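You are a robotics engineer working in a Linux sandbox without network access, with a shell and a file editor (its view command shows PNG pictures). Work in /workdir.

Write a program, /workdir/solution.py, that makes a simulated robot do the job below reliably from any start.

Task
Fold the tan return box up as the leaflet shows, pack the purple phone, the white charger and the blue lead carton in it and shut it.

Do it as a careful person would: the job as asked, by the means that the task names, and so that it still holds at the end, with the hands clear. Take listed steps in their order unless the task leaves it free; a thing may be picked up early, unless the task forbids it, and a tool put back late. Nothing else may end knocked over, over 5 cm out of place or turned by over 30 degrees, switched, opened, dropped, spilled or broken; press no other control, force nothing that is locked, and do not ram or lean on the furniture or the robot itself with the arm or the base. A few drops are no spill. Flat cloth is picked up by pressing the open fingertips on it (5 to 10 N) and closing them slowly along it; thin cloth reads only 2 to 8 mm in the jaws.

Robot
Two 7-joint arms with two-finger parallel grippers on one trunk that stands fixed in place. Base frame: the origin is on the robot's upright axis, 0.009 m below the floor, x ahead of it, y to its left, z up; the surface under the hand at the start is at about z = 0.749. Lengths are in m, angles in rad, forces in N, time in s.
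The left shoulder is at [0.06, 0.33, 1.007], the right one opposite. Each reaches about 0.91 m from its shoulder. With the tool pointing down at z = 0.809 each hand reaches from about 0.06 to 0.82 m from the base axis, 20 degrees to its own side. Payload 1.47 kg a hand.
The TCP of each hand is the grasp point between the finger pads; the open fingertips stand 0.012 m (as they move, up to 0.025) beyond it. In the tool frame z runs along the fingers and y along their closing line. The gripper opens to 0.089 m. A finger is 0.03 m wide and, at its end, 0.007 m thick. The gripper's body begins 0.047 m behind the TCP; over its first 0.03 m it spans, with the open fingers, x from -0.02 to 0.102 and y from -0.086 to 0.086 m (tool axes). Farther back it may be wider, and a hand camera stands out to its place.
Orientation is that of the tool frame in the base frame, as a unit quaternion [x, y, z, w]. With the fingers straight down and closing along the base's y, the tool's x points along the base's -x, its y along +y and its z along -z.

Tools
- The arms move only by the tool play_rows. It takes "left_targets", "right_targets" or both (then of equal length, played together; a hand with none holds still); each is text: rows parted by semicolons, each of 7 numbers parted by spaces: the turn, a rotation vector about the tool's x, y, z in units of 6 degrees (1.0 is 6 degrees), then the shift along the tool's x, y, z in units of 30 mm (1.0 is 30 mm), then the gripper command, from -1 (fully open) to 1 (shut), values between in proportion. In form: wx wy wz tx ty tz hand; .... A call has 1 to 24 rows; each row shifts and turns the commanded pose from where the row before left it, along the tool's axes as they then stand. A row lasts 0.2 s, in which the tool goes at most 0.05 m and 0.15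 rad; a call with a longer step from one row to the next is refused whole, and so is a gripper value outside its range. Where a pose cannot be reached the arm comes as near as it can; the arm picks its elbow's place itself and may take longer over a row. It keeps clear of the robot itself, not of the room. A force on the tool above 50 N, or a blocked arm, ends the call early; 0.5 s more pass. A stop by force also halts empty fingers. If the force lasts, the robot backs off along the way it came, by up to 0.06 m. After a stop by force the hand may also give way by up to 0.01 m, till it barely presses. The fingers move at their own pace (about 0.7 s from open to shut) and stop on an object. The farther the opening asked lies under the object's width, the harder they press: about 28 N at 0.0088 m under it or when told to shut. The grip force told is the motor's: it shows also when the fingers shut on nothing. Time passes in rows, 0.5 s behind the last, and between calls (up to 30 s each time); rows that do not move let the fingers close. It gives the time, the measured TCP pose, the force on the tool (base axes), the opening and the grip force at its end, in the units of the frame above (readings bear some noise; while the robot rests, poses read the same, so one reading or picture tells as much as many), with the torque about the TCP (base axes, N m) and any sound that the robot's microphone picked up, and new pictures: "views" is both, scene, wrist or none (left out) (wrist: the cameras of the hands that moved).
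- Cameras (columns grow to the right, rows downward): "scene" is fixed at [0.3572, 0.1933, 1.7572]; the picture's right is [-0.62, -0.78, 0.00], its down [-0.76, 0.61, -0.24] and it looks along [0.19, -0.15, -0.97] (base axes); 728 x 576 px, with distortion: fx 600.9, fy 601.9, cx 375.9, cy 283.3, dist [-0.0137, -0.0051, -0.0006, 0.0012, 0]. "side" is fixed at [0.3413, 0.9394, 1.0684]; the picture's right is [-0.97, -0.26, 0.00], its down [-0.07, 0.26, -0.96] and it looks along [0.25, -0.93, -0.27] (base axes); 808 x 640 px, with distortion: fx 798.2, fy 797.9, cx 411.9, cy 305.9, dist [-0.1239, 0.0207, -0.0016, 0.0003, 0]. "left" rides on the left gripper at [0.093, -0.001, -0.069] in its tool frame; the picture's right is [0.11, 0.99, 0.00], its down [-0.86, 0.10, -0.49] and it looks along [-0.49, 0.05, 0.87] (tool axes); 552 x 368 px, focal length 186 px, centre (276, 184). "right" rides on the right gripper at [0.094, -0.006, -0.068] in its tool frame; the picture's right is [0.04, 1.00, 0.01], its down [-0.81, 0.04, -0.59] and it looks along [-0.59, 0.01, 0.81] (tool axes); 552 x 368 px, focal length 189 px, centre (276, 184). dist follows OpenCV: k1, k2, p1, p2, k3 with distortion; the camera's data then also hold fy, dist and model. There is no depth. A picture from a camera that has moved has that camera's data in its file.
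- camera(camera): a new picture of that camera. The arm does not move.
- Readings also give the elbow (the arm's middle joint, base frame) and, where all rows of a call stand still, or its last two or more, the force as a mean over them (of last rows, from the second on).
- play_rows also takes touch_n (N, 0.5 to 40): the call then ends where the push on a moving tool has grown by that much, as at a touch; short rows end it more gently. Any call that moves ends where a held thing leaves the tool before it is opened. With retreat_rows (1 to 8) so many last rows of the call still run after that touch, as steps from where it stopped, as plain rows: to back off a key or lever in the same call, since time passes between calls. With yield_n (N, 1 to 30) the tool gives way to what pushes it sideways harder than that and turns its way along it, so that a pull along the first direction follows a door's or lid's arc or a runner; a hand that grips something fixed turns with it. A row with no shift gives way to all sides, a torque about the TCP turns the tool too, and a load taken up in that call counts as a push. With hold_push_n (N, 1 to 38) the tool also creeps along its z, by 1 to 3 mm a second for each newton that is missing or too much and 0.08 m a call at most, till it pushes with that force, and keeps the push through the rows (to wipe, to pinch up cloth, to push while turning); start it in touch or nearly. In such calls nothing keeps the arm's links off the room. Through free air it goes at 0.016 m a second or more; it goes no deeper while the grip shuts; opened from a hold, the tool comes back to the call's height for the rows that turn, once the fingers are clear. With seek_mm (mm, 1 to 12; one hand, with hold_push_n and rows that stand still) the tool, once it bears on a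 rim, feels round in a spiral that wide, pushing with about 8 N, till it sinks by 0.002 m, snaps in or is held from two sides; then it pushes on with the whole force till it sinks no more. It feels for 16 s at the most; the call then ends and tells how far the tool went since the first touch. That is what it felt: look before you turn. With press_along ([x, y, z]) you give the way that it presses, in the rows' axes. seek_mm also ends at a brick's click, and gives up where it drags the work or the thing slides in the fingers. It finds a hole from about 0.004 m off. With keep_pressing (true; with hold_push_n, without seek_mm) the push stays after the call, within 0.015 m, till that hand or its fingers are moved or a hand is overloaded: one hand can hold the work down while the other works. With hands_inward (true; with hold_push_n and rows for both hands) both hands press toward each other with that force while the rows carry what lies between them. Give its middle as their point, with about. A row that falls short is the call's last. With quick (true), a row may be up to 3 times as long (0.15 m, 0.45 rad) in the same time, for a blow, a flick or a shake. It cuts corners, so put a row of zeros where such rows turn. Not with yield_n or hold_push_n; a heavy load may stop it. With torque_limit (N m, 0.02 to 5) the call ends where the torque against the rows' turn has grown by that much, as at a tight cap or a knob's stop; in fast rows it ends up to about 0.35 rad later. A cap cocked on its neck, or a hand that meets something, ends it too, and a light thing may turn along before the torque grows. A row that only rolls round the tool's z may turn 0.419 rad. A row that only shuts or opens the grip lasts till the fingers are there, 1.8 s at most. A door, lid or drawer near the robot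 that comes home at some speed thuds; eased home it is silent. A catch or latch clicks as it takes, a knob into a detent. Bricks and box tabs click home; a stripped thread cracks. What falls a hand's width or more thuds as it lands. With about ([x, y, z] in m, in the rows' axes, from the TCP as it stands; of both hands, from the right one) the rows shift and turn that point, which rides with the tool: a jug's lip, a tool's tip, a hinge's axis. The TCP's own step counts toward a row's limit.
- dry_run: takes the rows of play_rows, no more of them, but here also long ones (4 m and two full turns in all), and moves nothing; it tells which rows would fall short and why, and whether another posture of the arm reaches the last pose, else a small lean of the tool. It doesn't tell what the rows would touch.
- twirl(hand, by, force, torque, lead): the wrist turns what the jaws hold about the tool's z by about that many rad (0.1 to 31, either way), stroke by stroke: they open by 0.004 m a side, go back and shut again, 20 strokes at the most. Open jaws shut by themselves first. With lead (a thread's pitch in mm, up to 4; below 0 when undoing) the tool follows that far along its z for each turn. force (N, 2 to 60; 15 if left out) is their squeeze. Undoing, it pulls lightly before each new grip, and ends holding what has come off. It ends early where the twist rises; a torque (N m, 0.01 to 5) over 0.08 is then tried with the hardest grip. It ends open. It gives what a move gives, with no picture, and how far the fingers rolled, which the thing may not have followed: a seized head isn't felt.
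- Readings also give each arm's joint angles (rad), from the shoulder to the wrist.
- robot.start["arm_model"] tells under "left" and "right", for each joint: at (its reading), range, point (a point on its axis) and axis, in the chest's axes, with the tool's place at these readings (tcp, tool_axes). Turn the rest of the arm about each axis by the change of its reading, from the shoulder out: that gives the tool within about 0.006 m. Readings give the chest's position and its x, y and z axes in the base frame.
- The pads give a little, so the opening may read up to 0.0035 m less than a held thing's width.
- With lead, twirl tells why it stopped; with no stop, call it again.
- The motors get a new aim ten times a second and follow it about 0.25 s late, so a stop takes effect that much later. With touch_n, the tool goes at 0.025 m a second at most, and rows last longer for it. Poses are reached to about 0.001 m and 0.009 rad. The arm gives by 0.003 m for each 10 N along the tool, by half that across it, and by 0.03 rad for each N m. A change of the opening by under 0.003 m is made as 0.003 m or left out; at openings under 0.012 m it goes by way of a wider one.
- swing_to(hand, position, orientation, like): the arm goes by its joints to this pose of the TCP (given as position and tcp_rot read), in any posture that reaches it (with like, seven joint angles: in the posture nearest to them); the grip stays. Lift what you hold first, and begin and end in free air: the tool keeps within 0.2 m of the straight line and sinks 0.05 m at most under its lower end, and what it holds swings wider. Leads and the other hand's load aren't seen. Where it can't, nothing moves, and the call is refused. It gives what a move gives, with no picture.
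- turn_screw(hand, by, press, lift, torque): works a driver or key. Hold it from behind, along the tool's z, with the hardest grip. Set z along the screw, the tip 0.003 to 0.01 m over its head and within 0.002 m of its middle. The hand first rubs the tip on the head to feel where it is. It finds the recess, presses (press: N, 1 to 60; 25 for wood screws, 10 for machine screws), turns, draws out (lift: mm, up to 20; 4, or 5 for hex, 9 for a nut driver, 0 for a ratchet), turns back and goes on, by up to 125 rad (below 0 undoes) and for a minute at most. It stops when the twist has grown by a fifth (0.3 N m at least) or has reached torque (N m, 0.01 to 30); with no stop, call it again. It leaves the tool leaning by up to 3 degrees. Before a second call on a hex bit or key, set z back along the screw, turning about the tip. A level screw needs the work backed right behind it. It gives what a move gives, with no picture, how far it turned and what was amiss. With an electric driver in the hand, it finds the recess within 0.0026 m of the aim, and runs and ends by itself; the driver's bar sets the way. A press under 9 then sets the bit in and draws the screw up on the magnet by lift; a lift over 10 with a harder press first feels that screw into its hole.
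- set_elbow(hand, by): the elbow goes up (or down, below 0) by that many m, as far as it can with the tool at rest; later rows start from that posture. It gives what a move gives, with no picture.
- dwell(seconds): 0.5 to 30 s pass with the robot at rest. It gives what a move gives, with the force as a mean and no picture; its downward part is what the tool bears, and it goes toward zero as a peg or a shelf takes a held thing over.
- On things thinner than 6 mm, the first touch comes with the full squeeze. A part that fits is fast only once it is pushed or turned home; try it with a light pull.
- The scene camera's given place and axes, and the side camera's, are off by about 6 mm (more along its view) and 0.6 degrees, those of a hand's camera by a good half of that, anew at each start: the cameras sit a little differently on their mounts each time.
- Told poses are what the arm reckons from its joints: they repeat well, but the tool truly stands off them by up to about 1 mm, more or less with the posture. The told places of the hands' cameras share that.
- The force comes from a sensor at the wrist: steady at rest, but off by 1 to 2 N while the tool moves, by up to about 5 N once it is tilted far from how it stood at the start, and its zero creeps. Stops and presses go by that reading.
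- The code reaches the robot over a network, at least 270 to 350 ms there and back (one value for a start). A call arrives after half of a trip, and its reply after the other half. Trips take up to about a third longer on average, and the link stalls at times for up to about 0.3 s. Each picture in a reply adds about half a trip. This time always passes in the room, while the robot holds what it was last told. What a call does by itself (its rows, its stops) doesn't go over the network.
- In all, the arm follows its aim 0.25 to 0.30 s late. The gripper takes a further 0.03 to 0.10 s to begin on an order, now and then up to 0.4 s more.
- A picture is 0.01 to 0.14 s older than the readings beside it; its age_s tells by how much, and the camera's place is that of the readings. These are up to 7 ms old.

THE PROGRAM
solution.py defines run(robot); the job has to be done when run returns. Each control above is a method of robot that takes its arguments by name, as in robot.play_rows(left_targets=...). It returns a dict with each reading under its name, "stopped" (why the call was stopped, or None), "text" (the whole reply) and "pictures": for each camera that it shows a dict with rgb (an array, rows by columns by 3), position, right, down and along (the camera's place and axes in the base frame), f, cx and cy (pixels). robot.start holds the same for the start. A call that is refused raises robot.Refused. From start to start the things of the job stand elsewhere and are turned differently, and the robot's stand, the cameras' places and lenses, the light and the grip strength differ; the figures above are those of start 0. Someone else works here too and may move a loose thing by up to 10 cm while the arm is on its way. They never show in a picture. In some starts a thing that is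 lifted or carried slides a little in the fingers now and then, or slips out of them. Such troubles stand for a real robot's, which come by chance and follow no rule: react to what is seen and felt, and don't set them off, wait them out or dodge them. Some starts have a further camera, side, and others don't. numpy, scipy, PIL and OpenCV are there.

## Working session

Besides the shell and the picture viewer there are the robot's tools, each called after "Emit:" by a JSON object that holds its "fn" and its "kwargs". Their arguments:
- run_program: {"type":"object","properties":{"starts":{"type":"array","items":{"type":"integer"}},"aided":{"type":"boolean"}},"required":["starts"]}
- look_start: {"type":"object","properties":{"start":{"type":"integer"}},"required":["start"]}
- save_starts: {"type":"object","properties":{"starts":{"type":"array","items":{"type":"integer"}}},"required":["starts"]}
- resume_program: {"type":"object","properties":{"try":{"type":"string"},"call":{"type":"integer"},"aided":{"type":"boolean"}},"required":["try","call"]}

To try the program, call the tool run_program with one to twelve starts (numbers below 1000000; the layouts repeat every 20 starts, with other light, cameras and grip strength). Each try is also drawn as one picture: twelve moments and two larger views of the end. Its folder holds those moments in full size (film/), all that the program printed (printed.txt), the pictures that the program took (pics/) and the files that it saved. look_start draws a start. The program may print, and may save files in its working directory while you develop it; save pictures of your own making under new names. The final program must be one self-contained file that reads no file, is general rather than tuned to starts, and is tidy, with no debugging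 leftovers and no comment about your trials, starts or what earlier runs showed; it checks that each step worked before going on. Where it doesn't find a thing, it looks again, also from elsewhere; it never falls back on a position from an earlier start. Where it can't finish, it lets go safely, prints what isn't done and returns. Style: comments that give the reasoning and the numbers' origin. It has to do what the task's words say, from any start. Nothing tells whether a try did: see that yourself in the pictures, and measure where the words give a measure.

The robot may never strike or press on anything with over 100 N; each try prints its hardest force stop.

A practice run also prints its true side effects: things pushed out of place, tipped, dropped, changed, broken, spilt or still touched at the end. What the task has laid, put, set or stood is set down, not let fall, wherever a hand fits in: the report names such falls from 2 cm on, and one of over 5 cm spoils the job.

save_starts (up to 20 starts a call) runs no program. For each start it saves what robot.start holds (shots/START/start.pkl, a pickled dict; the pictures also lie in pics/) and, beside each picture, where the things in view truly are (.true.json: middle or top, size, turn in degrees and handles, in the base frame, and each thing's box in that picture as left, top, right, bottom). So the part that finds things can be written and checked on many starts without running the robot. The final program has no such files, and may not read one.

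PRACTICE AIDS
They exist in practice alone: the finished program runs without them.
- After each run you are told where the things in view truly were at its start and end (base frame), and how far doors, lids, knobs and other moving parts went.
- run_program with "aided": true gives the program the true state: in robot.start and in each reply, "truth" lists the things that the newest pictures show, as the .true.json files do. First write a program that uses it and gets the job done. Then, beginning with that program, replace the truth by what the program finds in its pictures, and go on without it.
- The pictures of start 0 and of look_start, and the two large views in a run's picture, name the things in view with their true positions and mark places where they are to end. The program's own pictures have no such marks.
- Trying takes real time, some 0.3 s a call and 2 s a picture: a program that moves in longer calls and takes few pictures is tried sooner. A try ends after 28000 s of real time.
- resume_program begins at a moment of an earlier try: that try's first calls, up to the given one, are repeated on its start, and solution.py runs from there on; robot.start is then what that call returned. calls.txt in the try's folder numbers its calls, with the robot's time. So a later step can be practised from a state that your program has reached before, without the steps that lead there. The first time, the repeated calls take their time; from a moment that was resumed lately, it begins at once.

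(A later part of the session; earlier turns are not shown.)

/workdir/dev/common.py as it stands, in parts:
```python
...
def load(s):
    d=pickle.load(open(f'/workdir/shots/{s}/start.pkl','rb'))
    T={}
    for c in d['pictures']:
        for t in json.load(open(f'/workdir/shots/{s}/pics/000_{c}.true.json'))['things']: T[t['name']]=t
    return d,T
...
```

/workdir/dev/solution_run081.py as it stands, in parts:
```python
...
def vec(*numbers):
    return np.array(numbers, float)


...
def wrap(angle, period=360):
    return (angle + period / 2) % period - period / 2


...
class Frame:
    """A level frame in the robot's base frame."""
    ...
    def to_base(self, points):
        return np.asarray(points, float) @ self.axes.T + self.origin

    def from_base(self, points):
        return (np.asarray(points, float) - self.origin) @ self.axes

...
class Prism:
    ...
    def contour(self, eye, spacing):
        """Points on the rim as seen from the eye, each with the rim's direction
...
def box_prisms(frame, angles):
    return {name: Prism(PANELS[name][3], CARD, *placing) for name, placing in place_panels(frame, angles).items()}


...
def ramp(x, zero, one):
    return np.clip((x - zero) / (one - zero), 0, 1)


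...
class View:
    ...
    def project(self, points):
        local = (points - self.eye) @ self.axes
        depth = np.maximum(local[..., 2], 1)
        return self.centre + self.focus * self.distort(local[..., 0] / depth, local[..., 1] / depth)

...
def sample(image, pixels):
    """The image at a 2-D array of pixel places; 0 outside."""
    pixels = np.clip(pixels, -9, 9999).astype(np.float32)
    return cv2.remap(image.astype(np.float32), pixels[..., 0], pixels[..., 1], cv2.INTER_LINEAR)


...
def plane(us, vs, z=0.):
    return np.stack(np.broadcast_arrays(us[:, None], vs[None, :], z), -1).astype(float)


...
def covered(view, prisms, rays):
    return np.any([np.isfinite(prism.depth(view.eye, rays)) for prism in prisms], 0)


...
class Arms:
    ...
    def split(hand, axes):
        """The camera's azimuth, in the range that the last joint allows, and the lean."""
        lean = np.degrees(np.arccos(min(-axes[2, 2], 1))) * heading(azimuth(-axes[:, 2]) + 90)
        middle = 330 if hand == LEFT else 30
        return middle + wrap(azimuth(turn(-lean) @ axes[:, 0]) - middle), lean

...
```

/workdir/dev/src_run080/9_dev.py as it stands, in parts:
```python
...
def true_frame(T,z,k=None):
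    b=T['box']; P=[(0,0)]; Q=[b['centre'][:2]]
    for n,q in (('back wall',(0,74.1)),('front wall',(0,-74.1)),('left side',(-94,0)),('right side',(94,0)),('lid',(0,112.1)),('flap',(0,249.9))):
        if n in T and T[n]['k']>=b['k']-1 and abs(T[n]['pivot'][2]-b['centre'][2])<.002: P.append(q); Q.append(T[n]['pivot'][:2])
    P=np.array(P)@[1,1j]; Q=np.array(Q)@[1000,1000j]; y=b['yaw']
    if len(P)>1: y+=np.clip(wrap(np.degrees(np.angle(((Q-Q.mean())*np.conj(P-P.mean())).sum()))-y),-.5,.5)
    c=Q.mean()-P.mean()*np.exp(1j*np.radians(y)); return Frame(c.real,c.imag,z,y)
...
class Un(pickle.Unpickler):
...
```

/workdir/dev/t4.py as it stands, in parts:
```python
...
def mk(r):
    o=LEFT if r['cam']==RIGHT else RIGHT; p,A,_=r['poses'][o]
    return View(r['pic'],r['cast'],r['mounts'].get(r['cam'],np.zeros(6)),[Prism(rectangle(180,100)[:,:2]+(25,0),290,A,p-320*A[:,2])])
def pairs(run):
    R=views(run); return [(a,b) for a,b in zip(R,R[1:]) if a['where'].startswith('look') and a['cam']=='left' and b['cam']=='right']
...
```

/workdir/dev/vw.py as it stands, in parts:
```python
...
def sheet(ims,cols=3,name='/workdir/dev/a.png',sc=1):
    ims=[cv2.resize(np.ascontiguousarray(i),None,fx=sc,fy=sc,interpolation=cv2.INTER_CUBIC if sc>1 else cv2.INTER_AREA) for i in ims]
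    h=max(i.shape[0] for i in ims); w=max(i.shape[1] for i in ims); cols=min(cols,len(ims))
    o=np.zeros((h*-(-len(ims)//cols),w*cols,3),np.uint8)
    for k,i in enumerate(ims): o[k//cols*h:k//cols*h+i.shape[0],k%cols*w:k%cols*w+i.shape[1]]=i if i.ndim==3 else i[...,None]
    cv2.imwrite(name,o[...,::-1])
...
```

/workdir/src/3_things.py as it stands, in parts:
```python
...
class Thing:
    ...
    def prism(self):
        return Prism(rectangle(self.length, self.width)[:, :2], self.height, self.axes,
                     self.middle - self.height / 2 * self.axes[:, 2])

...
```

View /workdir/runs/082_start155/film.png

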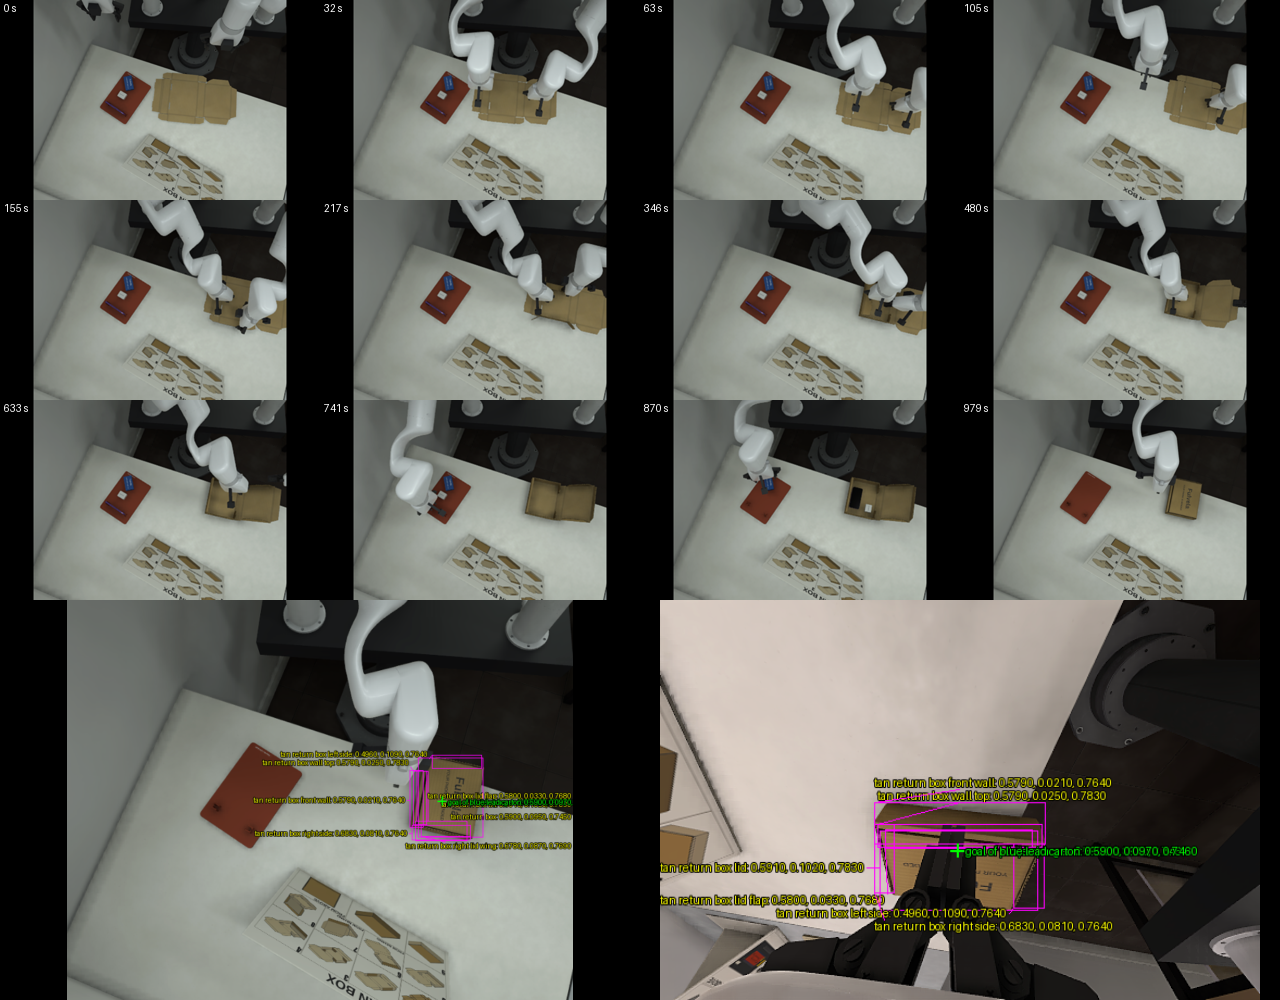

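```bash
cd /workdir/dev && cat t8.py; cat > u4.py <<'EOF'
from t4 import *
import io
for d in sorted(glob.glob('/workdir/runs/07[0-9]_*')+glob.glob('/workdir/runs/0[89]*_*')):
    try:
        f=open(d+'/states.pkl','rb'); S=[]
        while True:
            try: S.append(pickle.load(f))
            except EOFError: break
        if S[0][0]!='find the box': continue
        j,a=Un(io.BytesIO(S[1][2])).load(); j2,a2=Un(io.BytesIO(S[-1][2])).load()
    except Exception as e: continue
    e=j['edge']; b=a['frame']
    free=e.from_base(b.to_base(plane(vec(-119,119),vec(-119,240))))[...,0].max()
    print(d[14:],'edge %4.0f'%e.yaw,'box',b.origin[:2].round(),'%3.0f'%wrap(b.yaw),'in %.0f free %.0f'%(e.from_base(b.origin)[0],free),'place',j['place'].origin[:2].round(),'in %.0f'%e.from_base(j['place'].origin)[0],'last in %.0f'%e.from_base(a2['frame'].origin)[0],'moved v %.0f'%(e.from_base(j['place'].origin)-e.from_base(b.origin))[1])
EOF
python3 u4.py
```

```text
import sys; from t4 import *
run=sys.argv[1]; ns=list(map(int,sys.argv[2:])); ims=[]
for a,b in pairs(run):
    if a['n'] not in ns and b['n'] not in ns: continue
    V=[mk(a),mk(b)]; T=b['T']; fr=Frame(*b['frame']); t=true_frame(T,fr.origin[2]); true={n:x['now'] for n,x in T.items() if 'now' in x and abs(x['now'])>3}
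    f=fit_box(V,fr,true); print(a['n'],f and (t.from_base(f[0].origin),f[0].yaw-t.yaw),true,a['mounts'])
    ims+=[draw(r,v,*(f or (t,true))) for r,v in zip((a,b),V)]
sheet(ims,2)
070_start11 edge   14 box [475. 210.]  12 in 214 free 341 place [446.  81.] in 156 last in 158 moved v -118
070_start18 edge   12 box [557. 142.]  57 in 271 free 439 place [466. 177.] in 189 last in 191 moved v 52
070_start19 edge    0 box [679.  44.]  40 in 166 free 334 place [611. 165.] in 100 last in 98 moved v 121
070_start2 edge  -11 box [549. -46.] -33 in 250 free 451 place [467.  87.] in 144 last in 146 moved v 115
070_start7 edge  -12 box [ 520. -185.] -29 in 181 free 367 place [476.   1.] in 100 last in 98 moved v 173
072_start1 edge   -6 box [642.  64.]  -9 in 205 free 337 place [539.  83.] in 100 last in 101 moved v 8
072_start12 edge    2 box [651. 254.]  10 in 199 free 333 place [557. 134.] in 100 last in 101 moved v -116
072_start27 edge  -12 box [ 525. -186.] -29 in 181 free 367 place [480.   0.] in 100 last in 93 moved v 173
072_start3 edge  -12 box [499.  31.] -25 in 127 free 297 place [479.  71.] in 100 last in 100 moved v 35
072_start31 edge   14 box [471. 210.]  12 in 211 free 337 place [443.  80.] in 152 last in 154 moved v -119
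072_start39 edge    1 box [671.  39.]  40 in 166 free 334 place [603. 164.] in 100 last in 106 moved v 127
072_start5 edge    9 box [623. 171.]  -2 in 160 free 324 place [564. 160.] in 100 last in 104 moved v -2
072_start6 edge   -6 box [502. 139.]  35 in 163 free 331 place [469.  39.] in 140 last in 142 moved v -102
073_start1 edge   -6 box [643.  64.]  -9 in 205 free 335 place [540.  88.] in 100 last in 107 moved v 13
073_start12 edge    2 box [651. 254.]  10 in 199 free 333 place [557. 134.] in 100 last in 99 moved v -116
073_start18 edge   12 box [557. 142.]  57 in 271 free 439 place [466. 177.] in 189 last in 190 moved v 53
073_start27 edge  -12 box [ 525. -186.] -29 in 181 free 367 place [480.   0.] in 100 last in 94 moved v 173
073_start5 edge    9 box [623. 171.]  -2 in 160 free 324 place [564. 160.] in 100 last in 109 moved v -1
073_start9 edge   -3 box [562.  56.]  23 in 157 free 316 place [504.  42.] in 100 last in 99 moved v -18
076_start10 edge    6 box [514. 213.]  23 in 211 free 360 place [469. 184.] in 163 last in 163 moved v -24
076_start14 edge  -11 box [615. -62.]  27 in 193 free 360 place [559. 141.] in 100 last in 101 moved v 189
076_start26 edge   -4 box [505. 140.]  34 in 163 free 330 place [470.  40.] in 135 last in 137 moved v -103
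076_start31 edge   14 box [471. 210.]  12 in 211 free 337 place [443.  80.] in 152 last in 152 moved v -119
076_start39 edge    1 box [671.  39.]  40 in 166 free 334 place [603. 164.] in 100 last in 102 moved v 127
076_start8 edge   -6 box [508.  57.]  29 in 250 free 416 place [469. 112.] in 205 last in 204 moved v 51
077_start13 edge   -4 box [524. 131.]  22 in 268 free 426 place [470. 125.] in 214 last in 218 moved v -10
077_start16 edge    8 box [555. 252.]  -7 in 235 free 412 place [469. 222.] in 146 last in 158 moved v -18
077_start17 edge   -4 box [577.  80.]   9 in 160 free 301 place [515.  42.] in 100 last in 101 moved v -42
077_start20 edge    8 box [560. 168.]   2 in 193 free 338 place [469. 171.] in 103 last in 108 moved v 15
077_start24 edge   10 box [631. 173.]  11 in 145 free 266 place [587. 160.] in 100 last in 102 moved v -6
077_start26 edge   -4 box [506. 140.]  34 in 163 free 330 place [470.  40.] in 135 last in 133 moved v -103
077_start39 edge    1 box [671.  39.]  40 in 166 free 334 place [603. 164.] in 100 last in 109 moved v 127
080_start16 edge    8 box [555. 252.]  -7 in 235 free 412 place [469. 222.] in 146 last in 149 moved v -18
080_start20 edge    8 box [560. 168.]   2 in 193 free 338 place [469. 171.] in 103 last in 106 moved v 16
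080_start26 edge   -4 box [505. 140.]  34 in 163 free 330 place [470.  40.] in 135 last in 132 moved v -103
080_start29 edge   -3 box [553.  62.]  23 in 157 free 316 place [495.  42.] in 100 last in 106 moved v -23
080_start39 edge    1 box [672.  39.]  40 in 166 free 334 place [603. 164.] in 100 last in 103 moved v 127
082_start145 edge   10 box [624. 166.]  -2 in 169 free 333 place [555. 160.] in 100 last in 101 moved v 6
082_start148 edge   -7 box [508.  53.]  29 in 250 free 416 place [468. 121.] in 202 last in 201 moved v 62
082_start150 edge    6 box [520. 209.]  23 in 211 free 360 place [469. 178.] in 157 last in 162 moved v -26
082_start151 edge   14 box [479. 207.]  13 in 217 free 342 place [446.  86.] in 157 last in 158 moved v -109
082_start152 edge    2 box [645. 254.]  10 in 199 free 333 place [551. 134.] in 100 last in 105 moved v -116
082_start153 edge   -6 box [524. 133.]  22 in 274 free 435 place [469. 126.] in 220 last in 219 moved v -12
082_start154 edge  -12 box [623. -60.]  27 in 205 free 372 place [559. 141.] in 100 last in 102 moved v 184
082_start155 edge   -9 box [ 599. -110.]  -1 in 145 free 279 place [598. 170.] in 100 last in 102 moved v 276
082_start157 edge   -4 box [578.  83.]   9 in 154 free 296 place [521.  42.] in 100 last in 102 moved v -44
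082_start158 edge   12 box [557. 139.]  58 in 271 free 439 place [466. 177.] in 190 last in 191 moved v 55
```

```bash
cd /workdir/dev && python3 - <<'EOF'
import pickle,numpy as np
np.set_printoptions(precision=2,suppress=True,linewidth=200)
f=open('../runs/082_start155/log.pkl','rb')
while True:
    n,o=pickle.load(f)
    if n in (7,14,20,21,22,23,24,25,45,46): print(n,np.array(o['left_joint angles']),np.array(o['left_position']),np.array(o['left_elbow']),np.array(o['left_tcp_rot']),o['left_wrist_force'])
    if n>46: break
EOF
cd ..; ./t 82.153 shut | cut -c1-200 | head -40; ./t 82.153 'lock' | cut -c1-200 | tail -22; cd dev; python3 - <<'EOF'
from t4 import *
print([(a['n'],a['where']) for a,b in pairs('82.154')][-12:-7])
EOF
```

```text
7 [ 0.53  0.54 -0.01  1.22  0.    1.39  0.53] [0.6  0.02 1.  ] [0.23 0.23 1.23] [ 1.  0. -0.  0.] [0.0, -0.1, 0.0]
14 [ 0.5   0.55 -0.01  1.45  0.    1.15  0.47] [0.6  0.04 0.91] [0.23 0.24 1.23] [ 1.   -0.01 -0.   -0.  ] [0.2, 0.1, -0.1]
20 [ 0.34  0.47 -0.03  1.77  0.02  0.9   0.27] [0.61 0.15 0.85] [0.23 0.27 1.24] [ 1.   -0.01  0.    0.  ] [-0.4, -0.2, -0.1]
21 [-0.02  0.63 -0.07  1.76  0.06  0.75 -0.14] [0.64 0.38 0.77] [0.28 0.34 1.21] [ 1.   -0.01  0.   -0.  ] [-0.9, -5.8, 15.2]
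22 [-0.08  0.65 -0.07  1.73  0.06  0.77 -0.2 ] [0.64 0.41 0.77] [0.28 0.35 1.21] [ 1.   -0.01 -0.    0.  ] [0.0, 0.9, 1.4]
23 [-0.07  0.65 -0.07  1.73  0.06  0.77 -0.2 ] [0.64 0.41 0.77] [0.28 0.35 1.21] [ 1.   -0.01 -0.   -0.  ] [-1.3, 1.1, 2.7]
24 [-0.07  0.4  -0.09  1.73  0.04  1.02 -0.19] [0.62 0.41 0.9 ] [0.22 0.35 1.26] [ 1.   -0.01 -0.    0.  ] [0.5, -0.2, -0.9]
25 [ 0.26  0.3   0.07  1.75 -0.02  1.1   0.3 ] [0.59 0.16 0.94] [0.19 0.29 1.27] [ 1.   -0.01 -0.   -0.  ] [0.3, 0.3, 0.1]
45 [-0.07  0.5  -0.03  1.71  0.02  0.92 -0.22] [0.64 0.39 0.85] [0.25 0.34 1.24] [ 1.   -0.06  0.   -0.  ] [0.1, 0.4, -0.5]
46 [-0.13  0.57 -0.04  1.72  0.02  0.85 -0.3 ] [0.64 0.43 0.81] [0.26 0.36 1.23] [ 1.   -0.06  0.   -0.  ] [0.2, 0.2, -0.2]
===== shut the box
[385] hold L:-20.1,269.9,170.2 F-0.4,0.6,-1.2 g29.6/0 R:-0.8,-57.3,92.5 F-1.0,1.8,-0.6 g0.0/19 |  | box 1.3,-0.2 1
   look err [-0.1 -0.5] -0.34 BW=41(41.3) LID=0(0.2)
[388] hold R:0.0,-57.9,48.3 F-0.4,0.6,20.4 g0.0/22 |  | box 0.2,0.0 1
[389] shut L:0.5,269.3,41.9 F-0.7,0.4,-0.2 g80.4/0 |  | box 0.2,0.0 1
[390] shut L:0.0,99.4,127.5 F-1.0,0.8,0.1 g80.4/0 | BW=89 LID=8 | box 0.2,0.0 1
[391] shut L:0.0,55.0,74.7 F-0.2,0.3,1.0 g80.8/1 | LBE=90 LID=50 RBE=90 | box 0.2,0.0 1
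[392] shut R:-1.0,-123.4,50.6 F-0.5,1.4,-0.2 g0.0/18 |  | box 0.2,0.0 1
[393] shut L:0.2,44.9,42.4 F-1.1,-0.3,1.6 g80.8/1 | LID=69 | box 0.2,0.0 1
[394] shut R:-0.7,-85.6,23.0 F-0.3,-1.4,-0.1 g0.0/22 |  | box 0.9,3.1 -0
[395] shut R:-0.2,-89.6,49.6 F0.7,-1.8,0.4 g0.0/22 | F=70 | box 0.9,0.1 -0
[396] shut R:-0.7,-75.9,43.0 F-0.2,-2.2,-1.5 g0.0/19 | BW=84 F=90 LID=76 | box 0.8,2.1 -0
[397] shut L:0.1,41.7,39.2 F-0.4,1.1,0.1 g80.4/2 R:-0.6,-77.1,41.7 F-0.4,-1.5,1.0 g0.0/22 | F=93 LID=81 | box 0.8,1.1 -0 stopped in row 5 (left hand): the held thing left the tool; the commanded pose 
[398] shut L:0.3,41.5,35.6 F-0.1,2.5,3.7 g80.8/2 R:-0.0,-76.5,41.7 F0.2,-2.7,0.5 g0.0/22 | LID=84 | box 0.8,2.1 -0
[399] shut L:-0.3,40.2,33.0 F0.4,2.2,3.5 g80.8/2 R:-0.1,-76.7,42.5 F-0.3,-0.5,0.5 g0.0/22 | BW=86 F=89 LID=88 | box 0.8,2.1 -0
[400] shut L:-1.1,39.2,30.2 F-0.1,1.7,2.3 g80.4/1 R:0.6,-77.7,42.7 F-0.1,0.7,0.5 g0.0/19 | LID=91 | box -0.1,1.0 -0
[401] shut R:0.4,-59.8,69.4 F-0.1,0.6,0.5 g0.0/19 |  | box -0.1,1.0 -0
[402] shut R:1.0,-59.5,43.2 F-3.3,-3.1,10.6 g0.0/21 | F=86 LID=92 | box -0.1,1.0 -0
[403] shut L:0.3,42.0,36.7 F-0.7,0.3,-0.9 g88.0/0 |  | box -0.1,1.0 -0
[404] shut L:-19.2,268.8,169.8 F-0.3,0.3,-1.3 g30.0/0 |  | box -0.1,1.0 -0
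[405] wait l:-19.2,268.9,169.9 F-0.3,0.5,-1.3 g30.0/0 r:1.1,-59.4,43.2 F-2.9,-2.6,10.4 g0.0/22 |  | box -0.1,1.0 -0
[406] shut R:-0.1,-60.3,79.0 F0.2,0.5,0.4 g0.0/19 |  | box -0.1,1.0 -0
[407] wait l:-19.1,269.0,169.8 F-0.4,0.5,-1.3 g30.0/0 r:-0.1,-60.2,78.8 F-0.1,0.6,0.4 g0.0/19 |  | box -0.1,1.0 -0
[408] shut R:0.7,-60.4,43.4 F-0.3,0.5,1.3 g0.0/22 |  | box -0.1,1.0 -0 stopped in row 14 (right hand): the force on the tool changed by as much as was asked; the commanded pose now lies on the row's l
[409] shut R:-0.6,-145.1,119.3 F-0.0,0.4,0.5 g0.0/19 |  | box -0.1,1.0 -0
   look err [-0.3 -0.5] -0.32 BW=80(86.5) LID=62(92.4)
!!!!! TROUBLE the lid doesn't stay shut
[412] withdraw L:-21.0,269.2,170.8 F-0.3,0.9,-1.3 g40.0/0 R:0.3,-145.2,119.1 F-0.1,0.5,0.4 g0.0/19 |  | box 0.0,0.5 -0
[413] withdraw L:-21.1,269.2,170.7 F-0.3,0.7,-1.1 g40.0/0 R:-2.1,-145.2,130.1 F-0.2,0.5,0.4 g0.0/19 |  | box 0.0,0.5 -0
[414] withdraw L:-20.6,270.8,169.8 F-0.2,0.4,-1.2 g30.0/0 R:-20.1,-189.6,169.5 F0.3,0.4,0.2 g30.0/0 |  | box 0.0,0.5 -0
   look err [-0.8 -0.1] -0.33 BW=87(86.6) LID=102(92.4)
[417] hold L:-20.4,270.8,170.2 F-0.4,0.5,-1.1 g30.0/0 R:-0.7,-58.4,91.7 F-0.5,1.0,-0.4 g0.0/23 |  | box 0.4,0.1 0
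   look err [-0.5 -0.5] -0.41 BW=83(86.6) LID=92(92.4)
[420] hold R:-0.6,-57.9,48.6 F-0.5,1.5,20.5 g0.0/22 |  | box 0.2,0.6 -0
[421] shut L:-0.7,268.3,42.6 F-1.0,0.4,-0.4 g79.6/0 |  | box 0.2,0.6 -0
[422] shut L:-1.4,98.9,127.6 F-0.7,0.5,-0.6 g79.6/0 |  | box 0.2,0.6 -0
[423] shut L:-0.9,54.8,74.4 F-0.8,0.6,-0.4 g79.6/0 |  | box 0.2,0.6 -0
[424] shut R:-1.1,-123.1,50.2 F-0.5,1.0,0.1 g0.0/23 |  | box 0.2,0.6 -0
[425] shut L:-0.3,44.5,41.6 F-1.0,0.6,-0.4 g79.6/0 |  | box 0.2,0.6 -0
[426] shut R:-0.6,-85.3,23.7 F-0.1,-0.8,0.0 g0.0/22 |  | box 0.9,3.7 -0
[153] wait l:-0.8,47.3,3.7 F0.1,2.6,32.0 g0.0/17 r:0.3,-21.5,56.3 F0.9,-0.4,5.5 g44.4/1 |  | box -0.8,1.1 1
[154] raise_front R:0.7,-95.8,89.0 F0.4,0.3,0.5 g44.0/0 | FW=50 IW=11 LFE=85 RFE=85 WT=21 | box -0.8,1.1 1
   look err [ 1.3 -0.6] -0.40 FW=49(49.8) WT=31(21.3) IW=0(11.3)
[157] roll_front R:-0.1,-42.3,45.4 F0.9,-2.5,4.8 g0.0/23 | FW=91 IW=24 LFE=90 RFE=90 WT=62 | box -1.0,0.6 1
[158] roll_front R:-0.0,-46.8,16.5 F0.4,7.8,10.9 g0.0/23 | IW=55 LS=90 RS=90 WT=98 | box -1.0,0.6 1
[159] wait l:-1.2,46.5,3.7 F0.3,1.9,31.9 g0.0/18 r:0.3,-47.5,15.9 F-0.6,6.5,10.8 g0.0/23 | FW=89 IW=57 | box -1.0,0.6 1
[160] roll_front R:-0.5,-110.4,79.3 F0.1,0.3,0.7 g0.0/22 | FW=52 IW=29 LFE=85 LS=88 RFE=85 RS=88 WT=56 | box -1.0,0.6 1
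   look err [ 0.7 -1.6] -0.26 FW=54(51.9) WT=57(55.5) IW=27(29.3)
[163] lock_front R:0.3,-51.6,52.1 F-0.7,-2.2,0.4 g60.8/1 | FW=85 LFE=89 RFE=89 | box -0.4,1.7 1
[164] lock_front R:-1.7,-56.9,32.0 F-0.7,-1.5,3.3 g34.4/1 | FW=90 IW=36 LFE=91 RFE=91 WT=75 | box -0.4,1.7 1
[165] lock_front R:-0.1,-58.8,3.6 F-1.2,2.0,1.5 g34.8/2 | FW=87 IW=45 LFE=89 RFE=89 RS=90 WT=92 | box -0.4,1.7 1
[166] lock_front R:-0.4,-61.3,3.1 F-2.1,-0.9,0.9 g31.6/19 | FW=85 IW=71 WT=74 | box -0.4,1.7 1
[167] lock_front R:0.2,-64.5,3.2 F-2.5,-1.9,0.7 g20.4/6 | FW=88 IW=80 WT=83 | box -0.4,1.7 1
[168] lock_front R:0.1,-67.2,3.2 F-0.7,1.7,0.7 g14.8/9 | IW=99 WT=73 | box -0.4,1.7 1
[169] lock_front R:0.0,-66.9,12.4 F2.1,4.9,-6.6 g14.4/9 | BW=4 | box -0.4,1.7 1
[170] lock_front R:-0.4,-70.3,3.7 F-0.6,3.9,12.7 g9.2/26 | BW=0 IW=108 | box -0.4,0.7 -0
[171] lock_front R:-0.4,-70.3,3.7 F-2.0,1.5,2.9 g9.2/26 |  | box -0.4,0.7 -0
[172] lock_front R:0.8,-71.0,2.7 F-0.0,-1.0,2.6 g24.0/0 | IW=103 WT=76 | box -0.4,0.7 -0
[173] lock_front R:0.0,-70.7,56.4 F0.2,-0.2,0.3 g24.4/0 |  | box -0.4,0.7 -0
[174] lock_front R:0.3,-69.0,42.0 F-0.2,-1.4,2.8 g0.0/21 | IW=98 WT=81 | box -0.4,0.7 -0 heard: click, click
[175] lock_front R:0.1,-68.6,99.1 F0.2,0.1,0.7 g0.0/21 |  | box -0.4,0.7 -0
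   look err [-0.3 -1.3] -0.21 FW=92(89.3) WT=86(80.7) IW=94(98.1)
[(249, 'look<look<fold_on_lid'), (252, 'look<look<fold_on_lid'), (267, 'look<look<fold_on_lid'), (274, 'look<look<relocate'), (277, 'look<look<hold')]
```

```bash
cd /workdir/dev && cat > u5.py <<'EOF'
import sys; from t4 import *
ims=[]
for arg in sys.argv[1:]:
    run,n=arg.split(':')
    for a,b in pairs(run):
        if a['n']!=int(n): continue
        T=b['T']; fr=Frame(*b['frame']); t=true_frame(T,fr.origin[2]); true={n:x['now'] for n,x in T.items() if 'now' in x and abs(x['now'])>3}
        true.update({k:97 for k in true if 'wing' in k and true[k]>100})
        for r in (a,b):
            v=mk(r); im=(255*(v.rgb.clip(0,255)/255)**.75).astype(np.uint8); m=np.dstack([(255*(v.tan-v.lit/2+.5).clip(0,1)).astype(np.uint8)]*3)
            for p in box_prisms(t,true).values():
                for q in v.project(p.contour(v.eye,4)[:,0]):
                    if abs(q).max()<999: cv2.circle(m,tuple(q.round().astype(int)),0,(255,0,0),-1)
            ims+=[im,m]
sheet(ims,4,sc=.72)
EOF
python3 -c "
from t4 import *
print([(a['n'],a['where']) for a,b in pairs('82.155') if 280<a['n']<302],[(a['n'],a['where']) for a,b in pairs('82.153') if 405<a['n']<413])"; python3 u5.py 82.154:267 82.155:285 82.153:410
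```

```text
[(285, 'look<look<fold_on_lid'), (292, 'look<look<relocate'), (295, 'look<look<hold'), (300, 'look<look<fold_on_lid')] [(410, 'look<look<shut')]
```

View /workdir/dev/a.png

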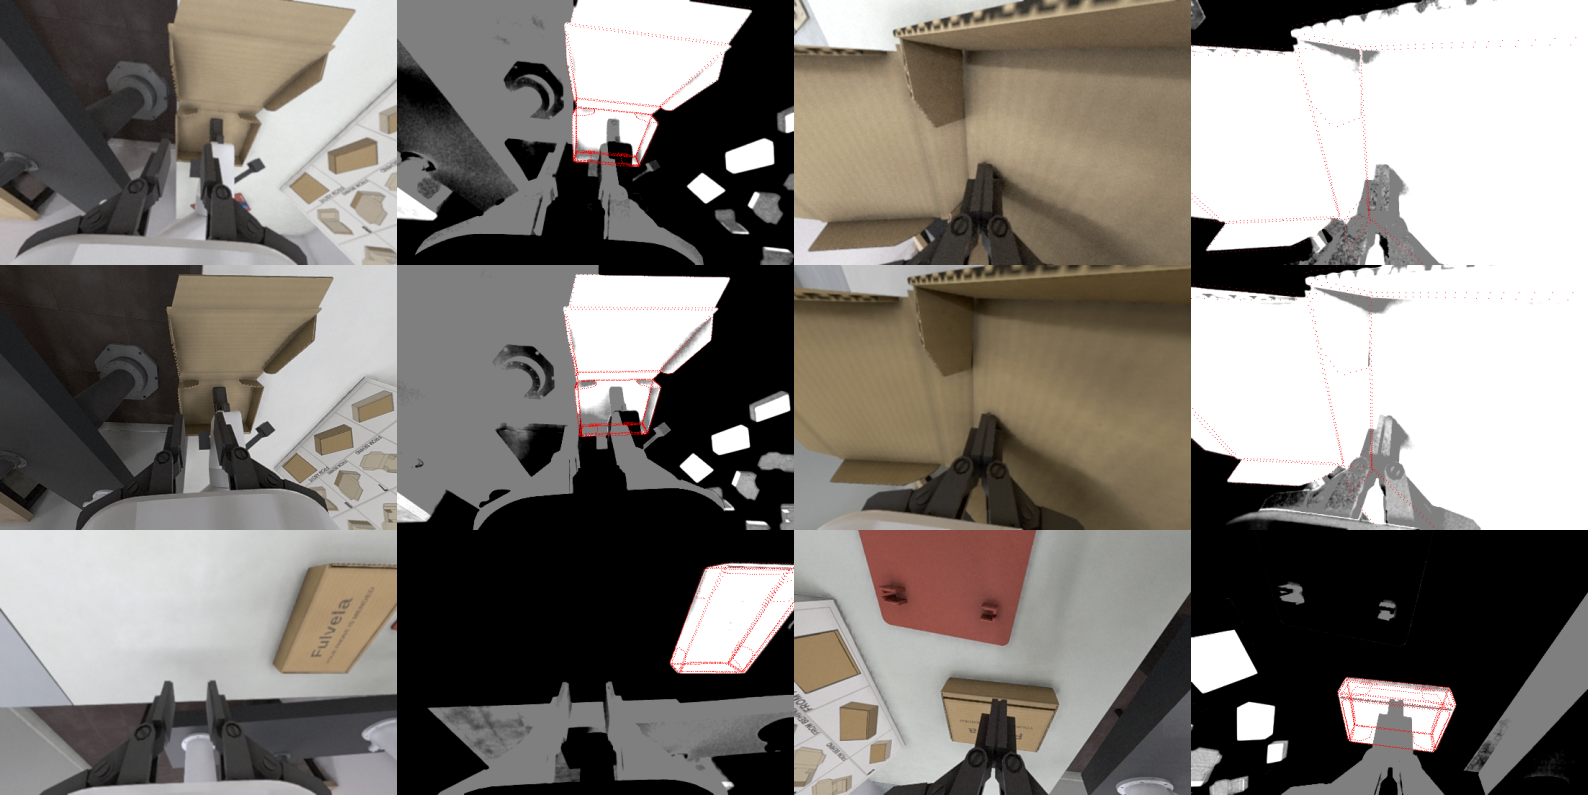

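```bash
cd /workdir/dev && cat > u6.py <<'EOF'
import sys; from t4 import *
from multiprocessing import Pool
def scores(V,frame,choices):
    S=np.zeros((len(choices),3))
    for view in V:
        pixels = plane(*[np.arange(0, count, 3) for count in view.grey.shape[::-1]])[..., :2]
        rays, covers = view.rays(pixels), {}
        free=~covered(view, view.blockers, rays); up=pixels[...,1]<view.centre[1]
        E=np.stack([sample(view.tan-view.lit/2,pixels),sample(1-view.lit,pixels)*up,sample(ramp(view.grey/view.white,.22,.16),pixels)*up],-1)*free[...,None]
        for k, angles in enumerate(choices):
            prisms = {prism.low.tobytes(): prism for prism in box_prisms(frame, angles).values()}
            covers.update({key: covered(view, [prisms[key]], rays) for key in prisms.keys() - covers.keys()})
            S[k]+=E[np.any([covers[key] for key in prisms], 0)].sum(0)
    return S
def one(d):
    run='%d.%s'%(int(d[14:17]),d.split('start')[1]); out=[]
    for a,b in pairs(run):
        if not a['mounts'] or not b['doubts'] or 'pack' in a['where'] or 'lower' in a['where']: continue
        V=[mk(a),mk(b)]; fr=Frame(*b['frame']); ang=dict(b['angles'])
        for ch in b['doubts']:
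            C=[ch[0]|ang]+[ang|c for c in ch]; S=scores(V,fr,C)
            out.append((run,a['n'],a['where'][10:],[{n:c[n] for n in ch[0]} for c in C],S,{n:(b['T'][n]['now'],b['k']-b['T'][n]['k']) for n in ch[0] if n in b['T']}))
            s=S[:,0].copy(); s[0]+=6; ang=C[s.argmax()]
    return out
if __name__=='__main__':
    O=sum(Pool(2).map(one,sorted(glob.glob('/workdir/runs/077_*')+glob.glob('/workdir/runs/08[02]_*')),1),[]); pickle.dump(O,open('u6.pkl','wb')); print(len(O))
EOF
time OMP_NUM_THREADS=1 OPENBLAS_NUM_THREADS=1 timeout 570 python3 u6.py
cat > u7.py <<'EOF'
import pickle,numpy as np
O=pickle.load(open('u6.pkl','rb'))
for w in ((1,0,0),(1,-.1,0),(1,-.25,0),(1,-.5,0),(1,0,-.25),(1,0,-.5)):
    bad=[]
    for run,n,where,C,S,T in O:
        s=S@w; s[0]+=6; c=C[s.argmax()]
        for k,(t,age) in T.items():
            if t>120: t=95
            if abs(c[k]-t)>22 and k not in('wall top','inner wall'): bad.append(f"{run}:{n} {where} {''.join(x[0] for x in k.split())} {c[k]:.0f}/{t:.0f}{'*'*(age>1)}")
    print(w,len(bad),' | '.join(bad[:14]))
EOF
python3 u7.py
```

```text
970
(1, 0, 0) 37 77.13:231 fold_wing bw 15/39 | 77.13:231 fold_wing l 25/-0 | 77.16:357 fold_flap f 20/54 | 77.16:362 relocate f 20/54 | 77.16:365 hold f 10/54 | 77.16:373 relocate f 0/44 | 77.16:376 hold f 0/44 | 77.16:387 fold_flap f 20/55 | 77.16:392 relocate f 10/55 | 77.16:395 hold f 10/55 | 77.17:225 fold_wing bw 15/39 | 77.17:225 fold_wing l 25/-0 | 77.20:68 relocate rs 40/0* | 77.20:87 relocate rs 40/3*
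(1, -0.1, 0) 36 77.13:231 fold_wing bw 15/39 | 77.13:231 fold_wing l 25/-0 | 77.16:357 fold_flap f 20/54 | 77.16:362 relocate f 20/54 | 77.16:365 hold f 10/54 | 77.16:373 relocate f 0/44 | 77.16:376 hold f 0/44 | 77.16:387 fold_flap f 20/55 | 77.16:392 relocate f 10/55 | 77.16:395 hold f 10/55 | 77.17:225 fold_wing bw 15/39 | 77.17:225 fold_wing l 25/-0 | 77.20:68 relocate rs 40/0* | 77.20:87 relocate rs 40/3*
(1, -0.25, 0) 32 77.13:231 fold_wing bw 15/39 | 77.13:231 fold_wing l 25/-0 | 77.16:357 fold_flap f 20/54 | 77.16:362 relocate f 20/54 | 77.16:365 hold f 10/54 | 77.16:373 relocate f 0/44 | 77.16:376 hold f 0/44 | 77.16:387 fold_flap f 20/55 | 77.16:392 relocate f 10/55 | 77.16:395 hold f 10/55 | 77.17:225 fold_wing bw 15/39 | 77.17:225 fold_wing l 25/-0 | 77.20:68 relocate rs 40/0* | 77.20:87 relocate rs 40/3*
(1, -0.5, 0) 33 77.13:231 fold_wing bw 15/39 | 77.13:231 fold_wing l 25/-0 | 77.16:357 fold_flap f 20/54 | 77.16:362 relocate f 20/54 | 77.16:365 hold f 10/54 | 77.16:373 relocate f 0/44 | 77.16:376 hold f 0/44 | 77.16:387 fold_flap f 20/55 | 77.16:392 relocate f 10/55 | 77.16:395 hold f 10/55 | 77.17:225 fold_wing bw 15/39 | 77.17:225 fold_wing l 25/-0 | 77.20:68 relocate rs 40/0* | 77.20:87 relocate rs 40/3*
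(1, 0, -0.25) 33 77.13:231 fold_wing bw 15/39 | 77.13:231 fold_wing l 25/-0 | 77.16:357 fold_flap f 20/54 | 77.16:362 relocate f 20/54 | 77.16:365 hold f 10/54 | 77.16:373 relocate f 0/44 | 77.16:376 hold f 0/44 | 77.16:387 fold_flap f 20/55 | 77.16:392 relocate f 10/55 | 77.16:395 hold f 10/55 | 77.17:225 fold_wing bw 15/39 | 77.17:225 fold_wing l 25/-0 | 77.20:68 relocate rs 40/0* | 77.20:87 relocate rs 40/3*
(1, 0, -0.5) 31 77.13:231 fold_wing bw 15/39 | 77.13:231 fold_wing l 25/-0 | 77.16:357 fold_flap f 20/54 | 77.16:362 relocate f 20/54 | 77.16:365 hold f 10/54 | 77.16:373 relocate f 0/44 | 77.16:376 hold f 0/44 | 77.16:387 fold_flap f 20/55 | 77.16:392 relocate f 10/55 | 77.16:395 hold f 10/55 | 77.17:225 fold_wing bw 15/39 | 77.17:225 fold_wing l 25/-0 | 77.20:68 relocate rs 40/0* | 77.20:87 relocate rs 40/3*
real	2m21.083s
user	4m30.286s
sys	0m1.276s
```

```bash
cd /workdir/dev && cat > u7.py <<'EOF'
import pickle,numpy as np
np.set_printoptions(precision=0,suppress=True,linewidth=200)
O=pickle.load(open('u6.pkl','rb')); base=None
for w in ((1,0,0),(1,-.25,0),(1,-.5,0),(1,0,-.5)):
    bad=[]
    for run,n,where,C,S,T in O:
        s=S@w; s[0]+=6; c=C[s.argmax()]
        for k,(t,age) in T.items():
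            if t>120: t=95
            if abs(c[k]-t)>22 and k not in('wall top','inner wall'): bad.append(f"{run}:{n} {where} {''.join(x[0] for x in k.split())} {c[k]:.0f}/{t:.0f}{'*'*(age>1)}")
    if base is None: base=bad; print([b for b in bad if not b.startswith('77')])
    else: print(w,'new',[b for b in bad if b not in base],'cured',[b for b in base if b not in bad])
for run,n,where,C,S,T in O:
    if where=='fold_on_lid' and C[0].get('left wing',0)>80 and run[:2]=='82':
        print(run,n,*[((S@w)-(S@w)[0])[[1,3,5,7,9]] for w in ((1,0,0),(1,-.25,0),(1,-.5,0))])
EOF
python3 u7.py
```

```text
['80.20:261 fold_on_lid bw 15/38', '80.20:261 fold_on_lid l 25/1', '82.148:248 fold_on_lid bw 15/39', '82.148:248 fold_on_lid l 25/0', '82.150:251 fold_on_lid lw 30/0*', '82.152:250 fold_on_lid bw 15/39', '82.152:250 fold_on_lid l 25/-0', '82.153:248 fold_on_lid bw 15/40', '82.153:248 fold_on_lid l 25/-0', '82.154:267 fold_on_lid lw 10/95*', '82.154:282 fold_on_lid lw 10/99*', '82.154:297 fold_on_lid lw 20/99*', '82.154:312 fold_on_lid lw 10/99*', '82.155:285 fold_on_lid lw 20/95*', '82.155:300 fold_on_lid lw 20/97*', '82.157:237 fold_on_lid bw 15/39', '82.157:237 fold_on_lid l 25/-0']
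(1, -0.25, 0) new [] cured ['82.154:282 fold_on_lid lw 10/99*', '82.154:297 fold_on_lid lw 20/99*', '82.154:312 fold_on_lid lw 10/99*', '82.155:285 fold_on_lid lw 20/95*', '82.155:300 fold_on_lid lw 20/97*']
(1, -0.5, 0) new ['82.158:249 fold_on_lid bw 15/39', '82.158:249 fold_on_lid l 25/-0'] cured ['82.154:267 fold_on_lid lw 10/95*', '82.154:282 fold_on_lid lw 10/99*', '82.154:297 fold_on_lid lw 20/99*', '82.154:312 fold_on_lid lw 10/99*', '82.155:285 fold_on_lid lw 20/95*', '82.155:300 fold_on_lid lw 20/97*']
(1, 0, -0.5) new [] cured ['82.154:267 fold_on_lid lw 10/95*', '82.154:282 fold_on_lid lw 10/99*', '82.154:297 fold_on_lid lw 20/99*', '82.154:312 fold_on_lid lw 10/99*', '82.155:285 fold_on_lid lw 20/95*', '82.155:300 fold_on_lid lw 20/97*']
82.145 264 [-60. -22. -14. -16. -14.] [-125.  -88.  -74.  -62.  -35.] [-190. -154. -135. -107.  -56.]
82.148 266 [-135.  -93.  -92.  -85.  -46.] [-135.  -93.  -92.  -85.  -46.] [-135.  -93.  -92.  -85.  -46.]
82.150 266 [-210. -158. -131. -122.  -74.] [-210. -158. -131. -122.  -74.] [-210. -158. -131. -122.  -74.]
82.151 262 [-131.  -89. -105.  -97.  -55.] [-131.  -89. -105.  -97.  -55.] [-131.  -90. -105.  -97.  -55.]
82.152 268 [-84. -37. -33. -41. -30.] [-124.  -76.  -71.  -72.  -46.] [-165. -116. -109. -104.  -63.]
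82.153 267 [-154. -104. -103. -102.  -62.] [-154. -104. -103. -102.  -62.] [-154. -104. -103. -102.  -62.]
82.154 267 [ 34.  58.   3. -27. -23.] [ -7.  19. -31. -55. -39.] [-47. -21. -66. -84. -56.]
82.154 282 [  4.  33. -23. -55. -48.] [-42. -12. -63. -89. -72.] [ -89.  -57. -104. -124.  -95.]
82.154 297 [ -8.  31. -27. -56. -48.] [-55. -16. -69. -91. -72.] [-102.  -62. -110. -126.  -96.]
82.154 312 [ 15.  33. -27. -58. -49.] [-31. -12. -68. -92. -73.] [ -77.  -56. -109. -126.  -96.]
82.155 285 [ -8.  29.   8.  -8. -13.] [-48. -14. -30. -36. -26.] [-89. -56. -68. -65. -40.]
82.155 300 [-39.  18.  -1. -22. -17.] [-85. -28. -44. -55. -34.] [-131.  -75.  -86.  -87.  -51.]
82.155 315 [-76. -19. -16. -31. -29.] [-123.  -66.  -59.  -64.  -46.] [-169. -114. -102.  -97.  -64.]
82.157 255 [-142.  -86.  -51.  -56.  -34.] [-174. -116.  -80.  -81.  -48.] [-206. -147. -109. -105.  -62.]
82.158 267 [-102.  -55.  -82.  -83.  -53.] [-102.  -55.  -82.  -83.  -53.] [-102.  -55.  -82.  -83.  -53.]
```

```bash
cd /workdir && for s in 148 152 153 157; do ./t 82.$s "wing" | grep -a -E 'look' | sed -n 3,5p | cut -c1-150; done; grep -a -h 'click' runs/08[02]*/trace.txt | sed 's/l:.*R:/R:/' | cut -c1-170; ./t 82.148 charger | cut -c1-170 | head -24
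```

```text
   look err [-1.5 -1. ] -0.13 BW=39(39.1) LID=0(0.1) RW=100(147.0)
   look err [-1.7 -0.2] -0.24 BW=40(39.1) LID=0(0.1) LW=0(0.2)
   look err [-2.7  0.9] -0.44 BW=40(38.7) LID=0(-0.1) LW=99(148.7)
   look err [-1.4 -0.7] -0.15 BW=40(39.0) LID=-2(-0.2) RW=93(144.4)
   look err [-0.9 -0.3] 0.04 BW=40(39.0) LID=-2(-0.2) LW=0(0.2)
   look err [-1.5  0.3] -0.19 BW=40(39.2) LID=-2(-0.4) LW=100(145.2)
   look err [-0.1 -0.3] -0.33 BW=41(39.5) LID=-2(-0.3) RW=96(148.8)
   look err [-0.1 -0.6] -0.43 BW=41(39.5) LID=-2(-0.3) LW=0(0.1)
   look err [-0.1 -1.1] -0.27 BW=40(39.2) LID=-2(-0.1) LW=99(148.5)
   look err [-0.6  0.8] -0.03 BW=41(38.6) LID=-3(-0.1) RW=96(146.8)
   look err [-0.8  0.5] -0.11 BW=40(38.6) LID=-3(-0.1) LW=0(0.2)
   look err [-1.2  0.2] -0.16 BW=41(38.7) LID=-3(-0.1) LW=96(144.8)
[175] 389s lock_front<fold_front<att R:-2.0,-67.8,40.5 F-0.6,1.3,20.7 g0.0/15 | IW=92 WT=87 | box 0.1,0.5 0 heard: click, click
[170] 361s lock_front<fold_front<att R:-0.7,-67.9,40.7 F-0.9,0.6,23.5 g0.0/15 | IW=91 WT=88 | box 0.0,1.2 0 heard: click, click
[178] 388s lock_front<fold_front<att R:-1.2,-67.6,40.7 F-0.6,0.9,21.3 g0.0/22 | IW=92 WT=87 | box -0.1,0.8 -0 heard: click, click
[175] 365s lock_front<fold_front<att R:-0.7,-68.0,41.0 F0.9,0.1,23.6 g0.0/22 | IW=92 WT=87 | box 1.0,1.3 -0 heard: click, click
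[176] 380s lock_front<fold_front<att R:-1.5,-67.6,40.8 F-0.5,1.1,22.3 g0.0/22 | IW=92 WT=87 | box 0.0,1.1 -0 heard: click, click
[172] 373s lock_front<fold_front<att R:-1.4,-68.4,40.8 F-1.3,0.0,22.7 g0.0/20 | IW=91 WT=88 | box -0.1,-0.3 0 heard: click, click
[175] 366s lock_front<fold_front<att R:0.9,-67.4,40.9 F-1.2,0.6,23.3 g0.0/17 | IW=92 WT=87 | box 0.3,-1.3 0 heard: click, click
[176] 369s lock_front<fold_front<att R:-0.2,-68.3,40.5 F0.2,0.5,21.4 g0.0/22 | IW=93 WT=86 | box -0.6,-1.3 0 heard: click, click
[176] 379s lock_front<fold_front<att R:-1.2,-67.2,40.4 F1.0,1.4,21.1 g0.0/20 | IW=91 WT=88 | box -1.1,0.6 1 heard: click, click
[177] 372s lock_front<fold_front<att R:-1.3,-68.0,40.3 F-1.2,0.3,22.8 g0.0/22 | IW=93 WT=86 | box 0.9,1.6 -0 heard: click, click
[174] 385s lock_front<fold_front<att R:0.3,-69.0,42.0 F-0.2,-1.4,2.8 g0.0/21 | IW=98 WT=81 | box -0.4,0.7 -0 heard: click, click
[175] 379s lock_front<fold_front<att R:-0.2,-67.9,40.5 F1.3,1.5,23.1 g0.0/22 | IW=90 WT=89 | box 0.0,-0.3 0 heard: click, click
[198] 400s lock_front<fold_front<att R:1.1,-68.1,41.0 F1.0,-0.6,23.4 g0.0/16 | IW=91 WT=88 | box 1.2,0.1 0 heard: click, click
[171] 368s lock_front<fold_front<att R:-0.0,-68.9,40.5 F-1.6,0.5,22.4 g0.0/22 | IW=90 WT=89 | box -0.0,0.3 0 heard: click, click
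[177] 370s lock_front<fold_front<att R:0.1,-67.9,40.6 F0.6,0.9,21.9 g0.0/18 | IW=90 WT=88 | box -1.1,1.9 0 heard: click, click
===== pack the charger
[325] pack L:0.2,330.9,199.9 F-0.6,0.7,-0.8 g88.4/0 |  | box 2.2,-1.1 -0
[326] hover R:-39.7,-283.4,124.6 F-0.2,-0.2,0.4 g88.4/0 |  | box 2.2,-1.1 -0
[328] hover R:-39.4,-283.7,124.6 F-0.6,0.4,0.4 g88.4/0 |  | box 2.2,-1.1 -0
[330] hover R:-39.5,-283.8,124.2 F-0.2,0.2,0.4 g88.4/0 |  | box 2.2,-1.1 -0
   found charger [ -39.2 -283.4   16.3] yaw 29 tilt 0 [41.1 34.1 20.5] err[-0.2  1.4 -0.7] [21, 34, 42]
   grasp [ -39.2 -283.4   11.5] cam 29 [ 0. -0.] w 34.1 gap 54.1 [0.  0.  5.5] 0.0s
[332] pick R:-38.6,-283.1,98.6 F-0.3,-0.0,0.3 g88.4/0 |  | box 2.2,-1.1 -0
[334] pick R:-39.0,-283.5,74.0 F-0.2,-0.1,0.7 g54.5/0 |  | box 2.2,-1.1 -0
[335] pick R:-39.3,-283.4,14.7 F-0.1,0.2,0.5 g54.5/0 |  | box 2.2,-1.1 -0
[336] pick R:-39.3,-283.4,11.8 F-0.0,0.2,0.7 g23.2/0 |  | box 2.2,-1.1 -0
[337] pick R:-39.3,-283.4,11.7 F-0.1,0.1,0.8 g20.3/0 |  | box 2.2,-1.1 -0
[338] pick R:-39.2,-283.4,11.4 F-0.1,0.4,0.8 g17.1/0 |  | box 2.2,-1.1 -0
!!!!! TROUBLE the fingers missed the charger
[339] withdraw L:0.0,332.0,199.8 F-0.3,1.0,-0.5 g88.4/0 R:-39.2,-283.4,11.6 F-0.2,0.3,0.6 g27.3/0 |  | box 2.2,-1.1 -0
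[340] withdraw L:0.0,331.9,199.8 F-0.5,0.8,-0.7 g88.4/0 R:-57.1,-283.6,130.2 F-0.1,0.3,0.5 g27.3/0 |  | box 2.2,-1.1 -0
[341] withdraw L:-20.0,271.2,169.8 F-0.4,0.9,-0.8 g29.6/0 R:-20.3,-189.8,171.0 F-0.3,0.2,0.4 g30.4/0 |  | box 2.2,-1.1 -0
   look err [-1.2  1. ] 0.32 BW=42(41.0) LID=0(0.3)
[344] pack L:0.1,331.8,200.1 F-0.5,0.7,-0.8 g88.7/0 |  | box 1.1,-0.6 -0
[345] hover R:-40.3,-283.4,125.2 F-0.6,-0.3,0.3 g88.7/0 |  | box 1.1,-0.6 -0
[347] hover R:-40.7,-283.4,124.8 F-0.0,0.1,0.6 g88.7/0 |  | box 1.1,-0.6 -0
[349] hover R:-40.6,-282.9,125.3 F-0.1,-0.5,0.6 g88.7/0 |  | box 1.1,-0.6 -0
[351] hover R:-69.6,-220.2,125.3 F-0.2,-0.2,0.5 g88.7/0 |  | box 1.1,-0.6 -0
[353] hover R:-69.2,-220.5,125.2 F-0.3,-0.0,0.3 g88.7/0 |  | box 1.1,-0.6 -0
```

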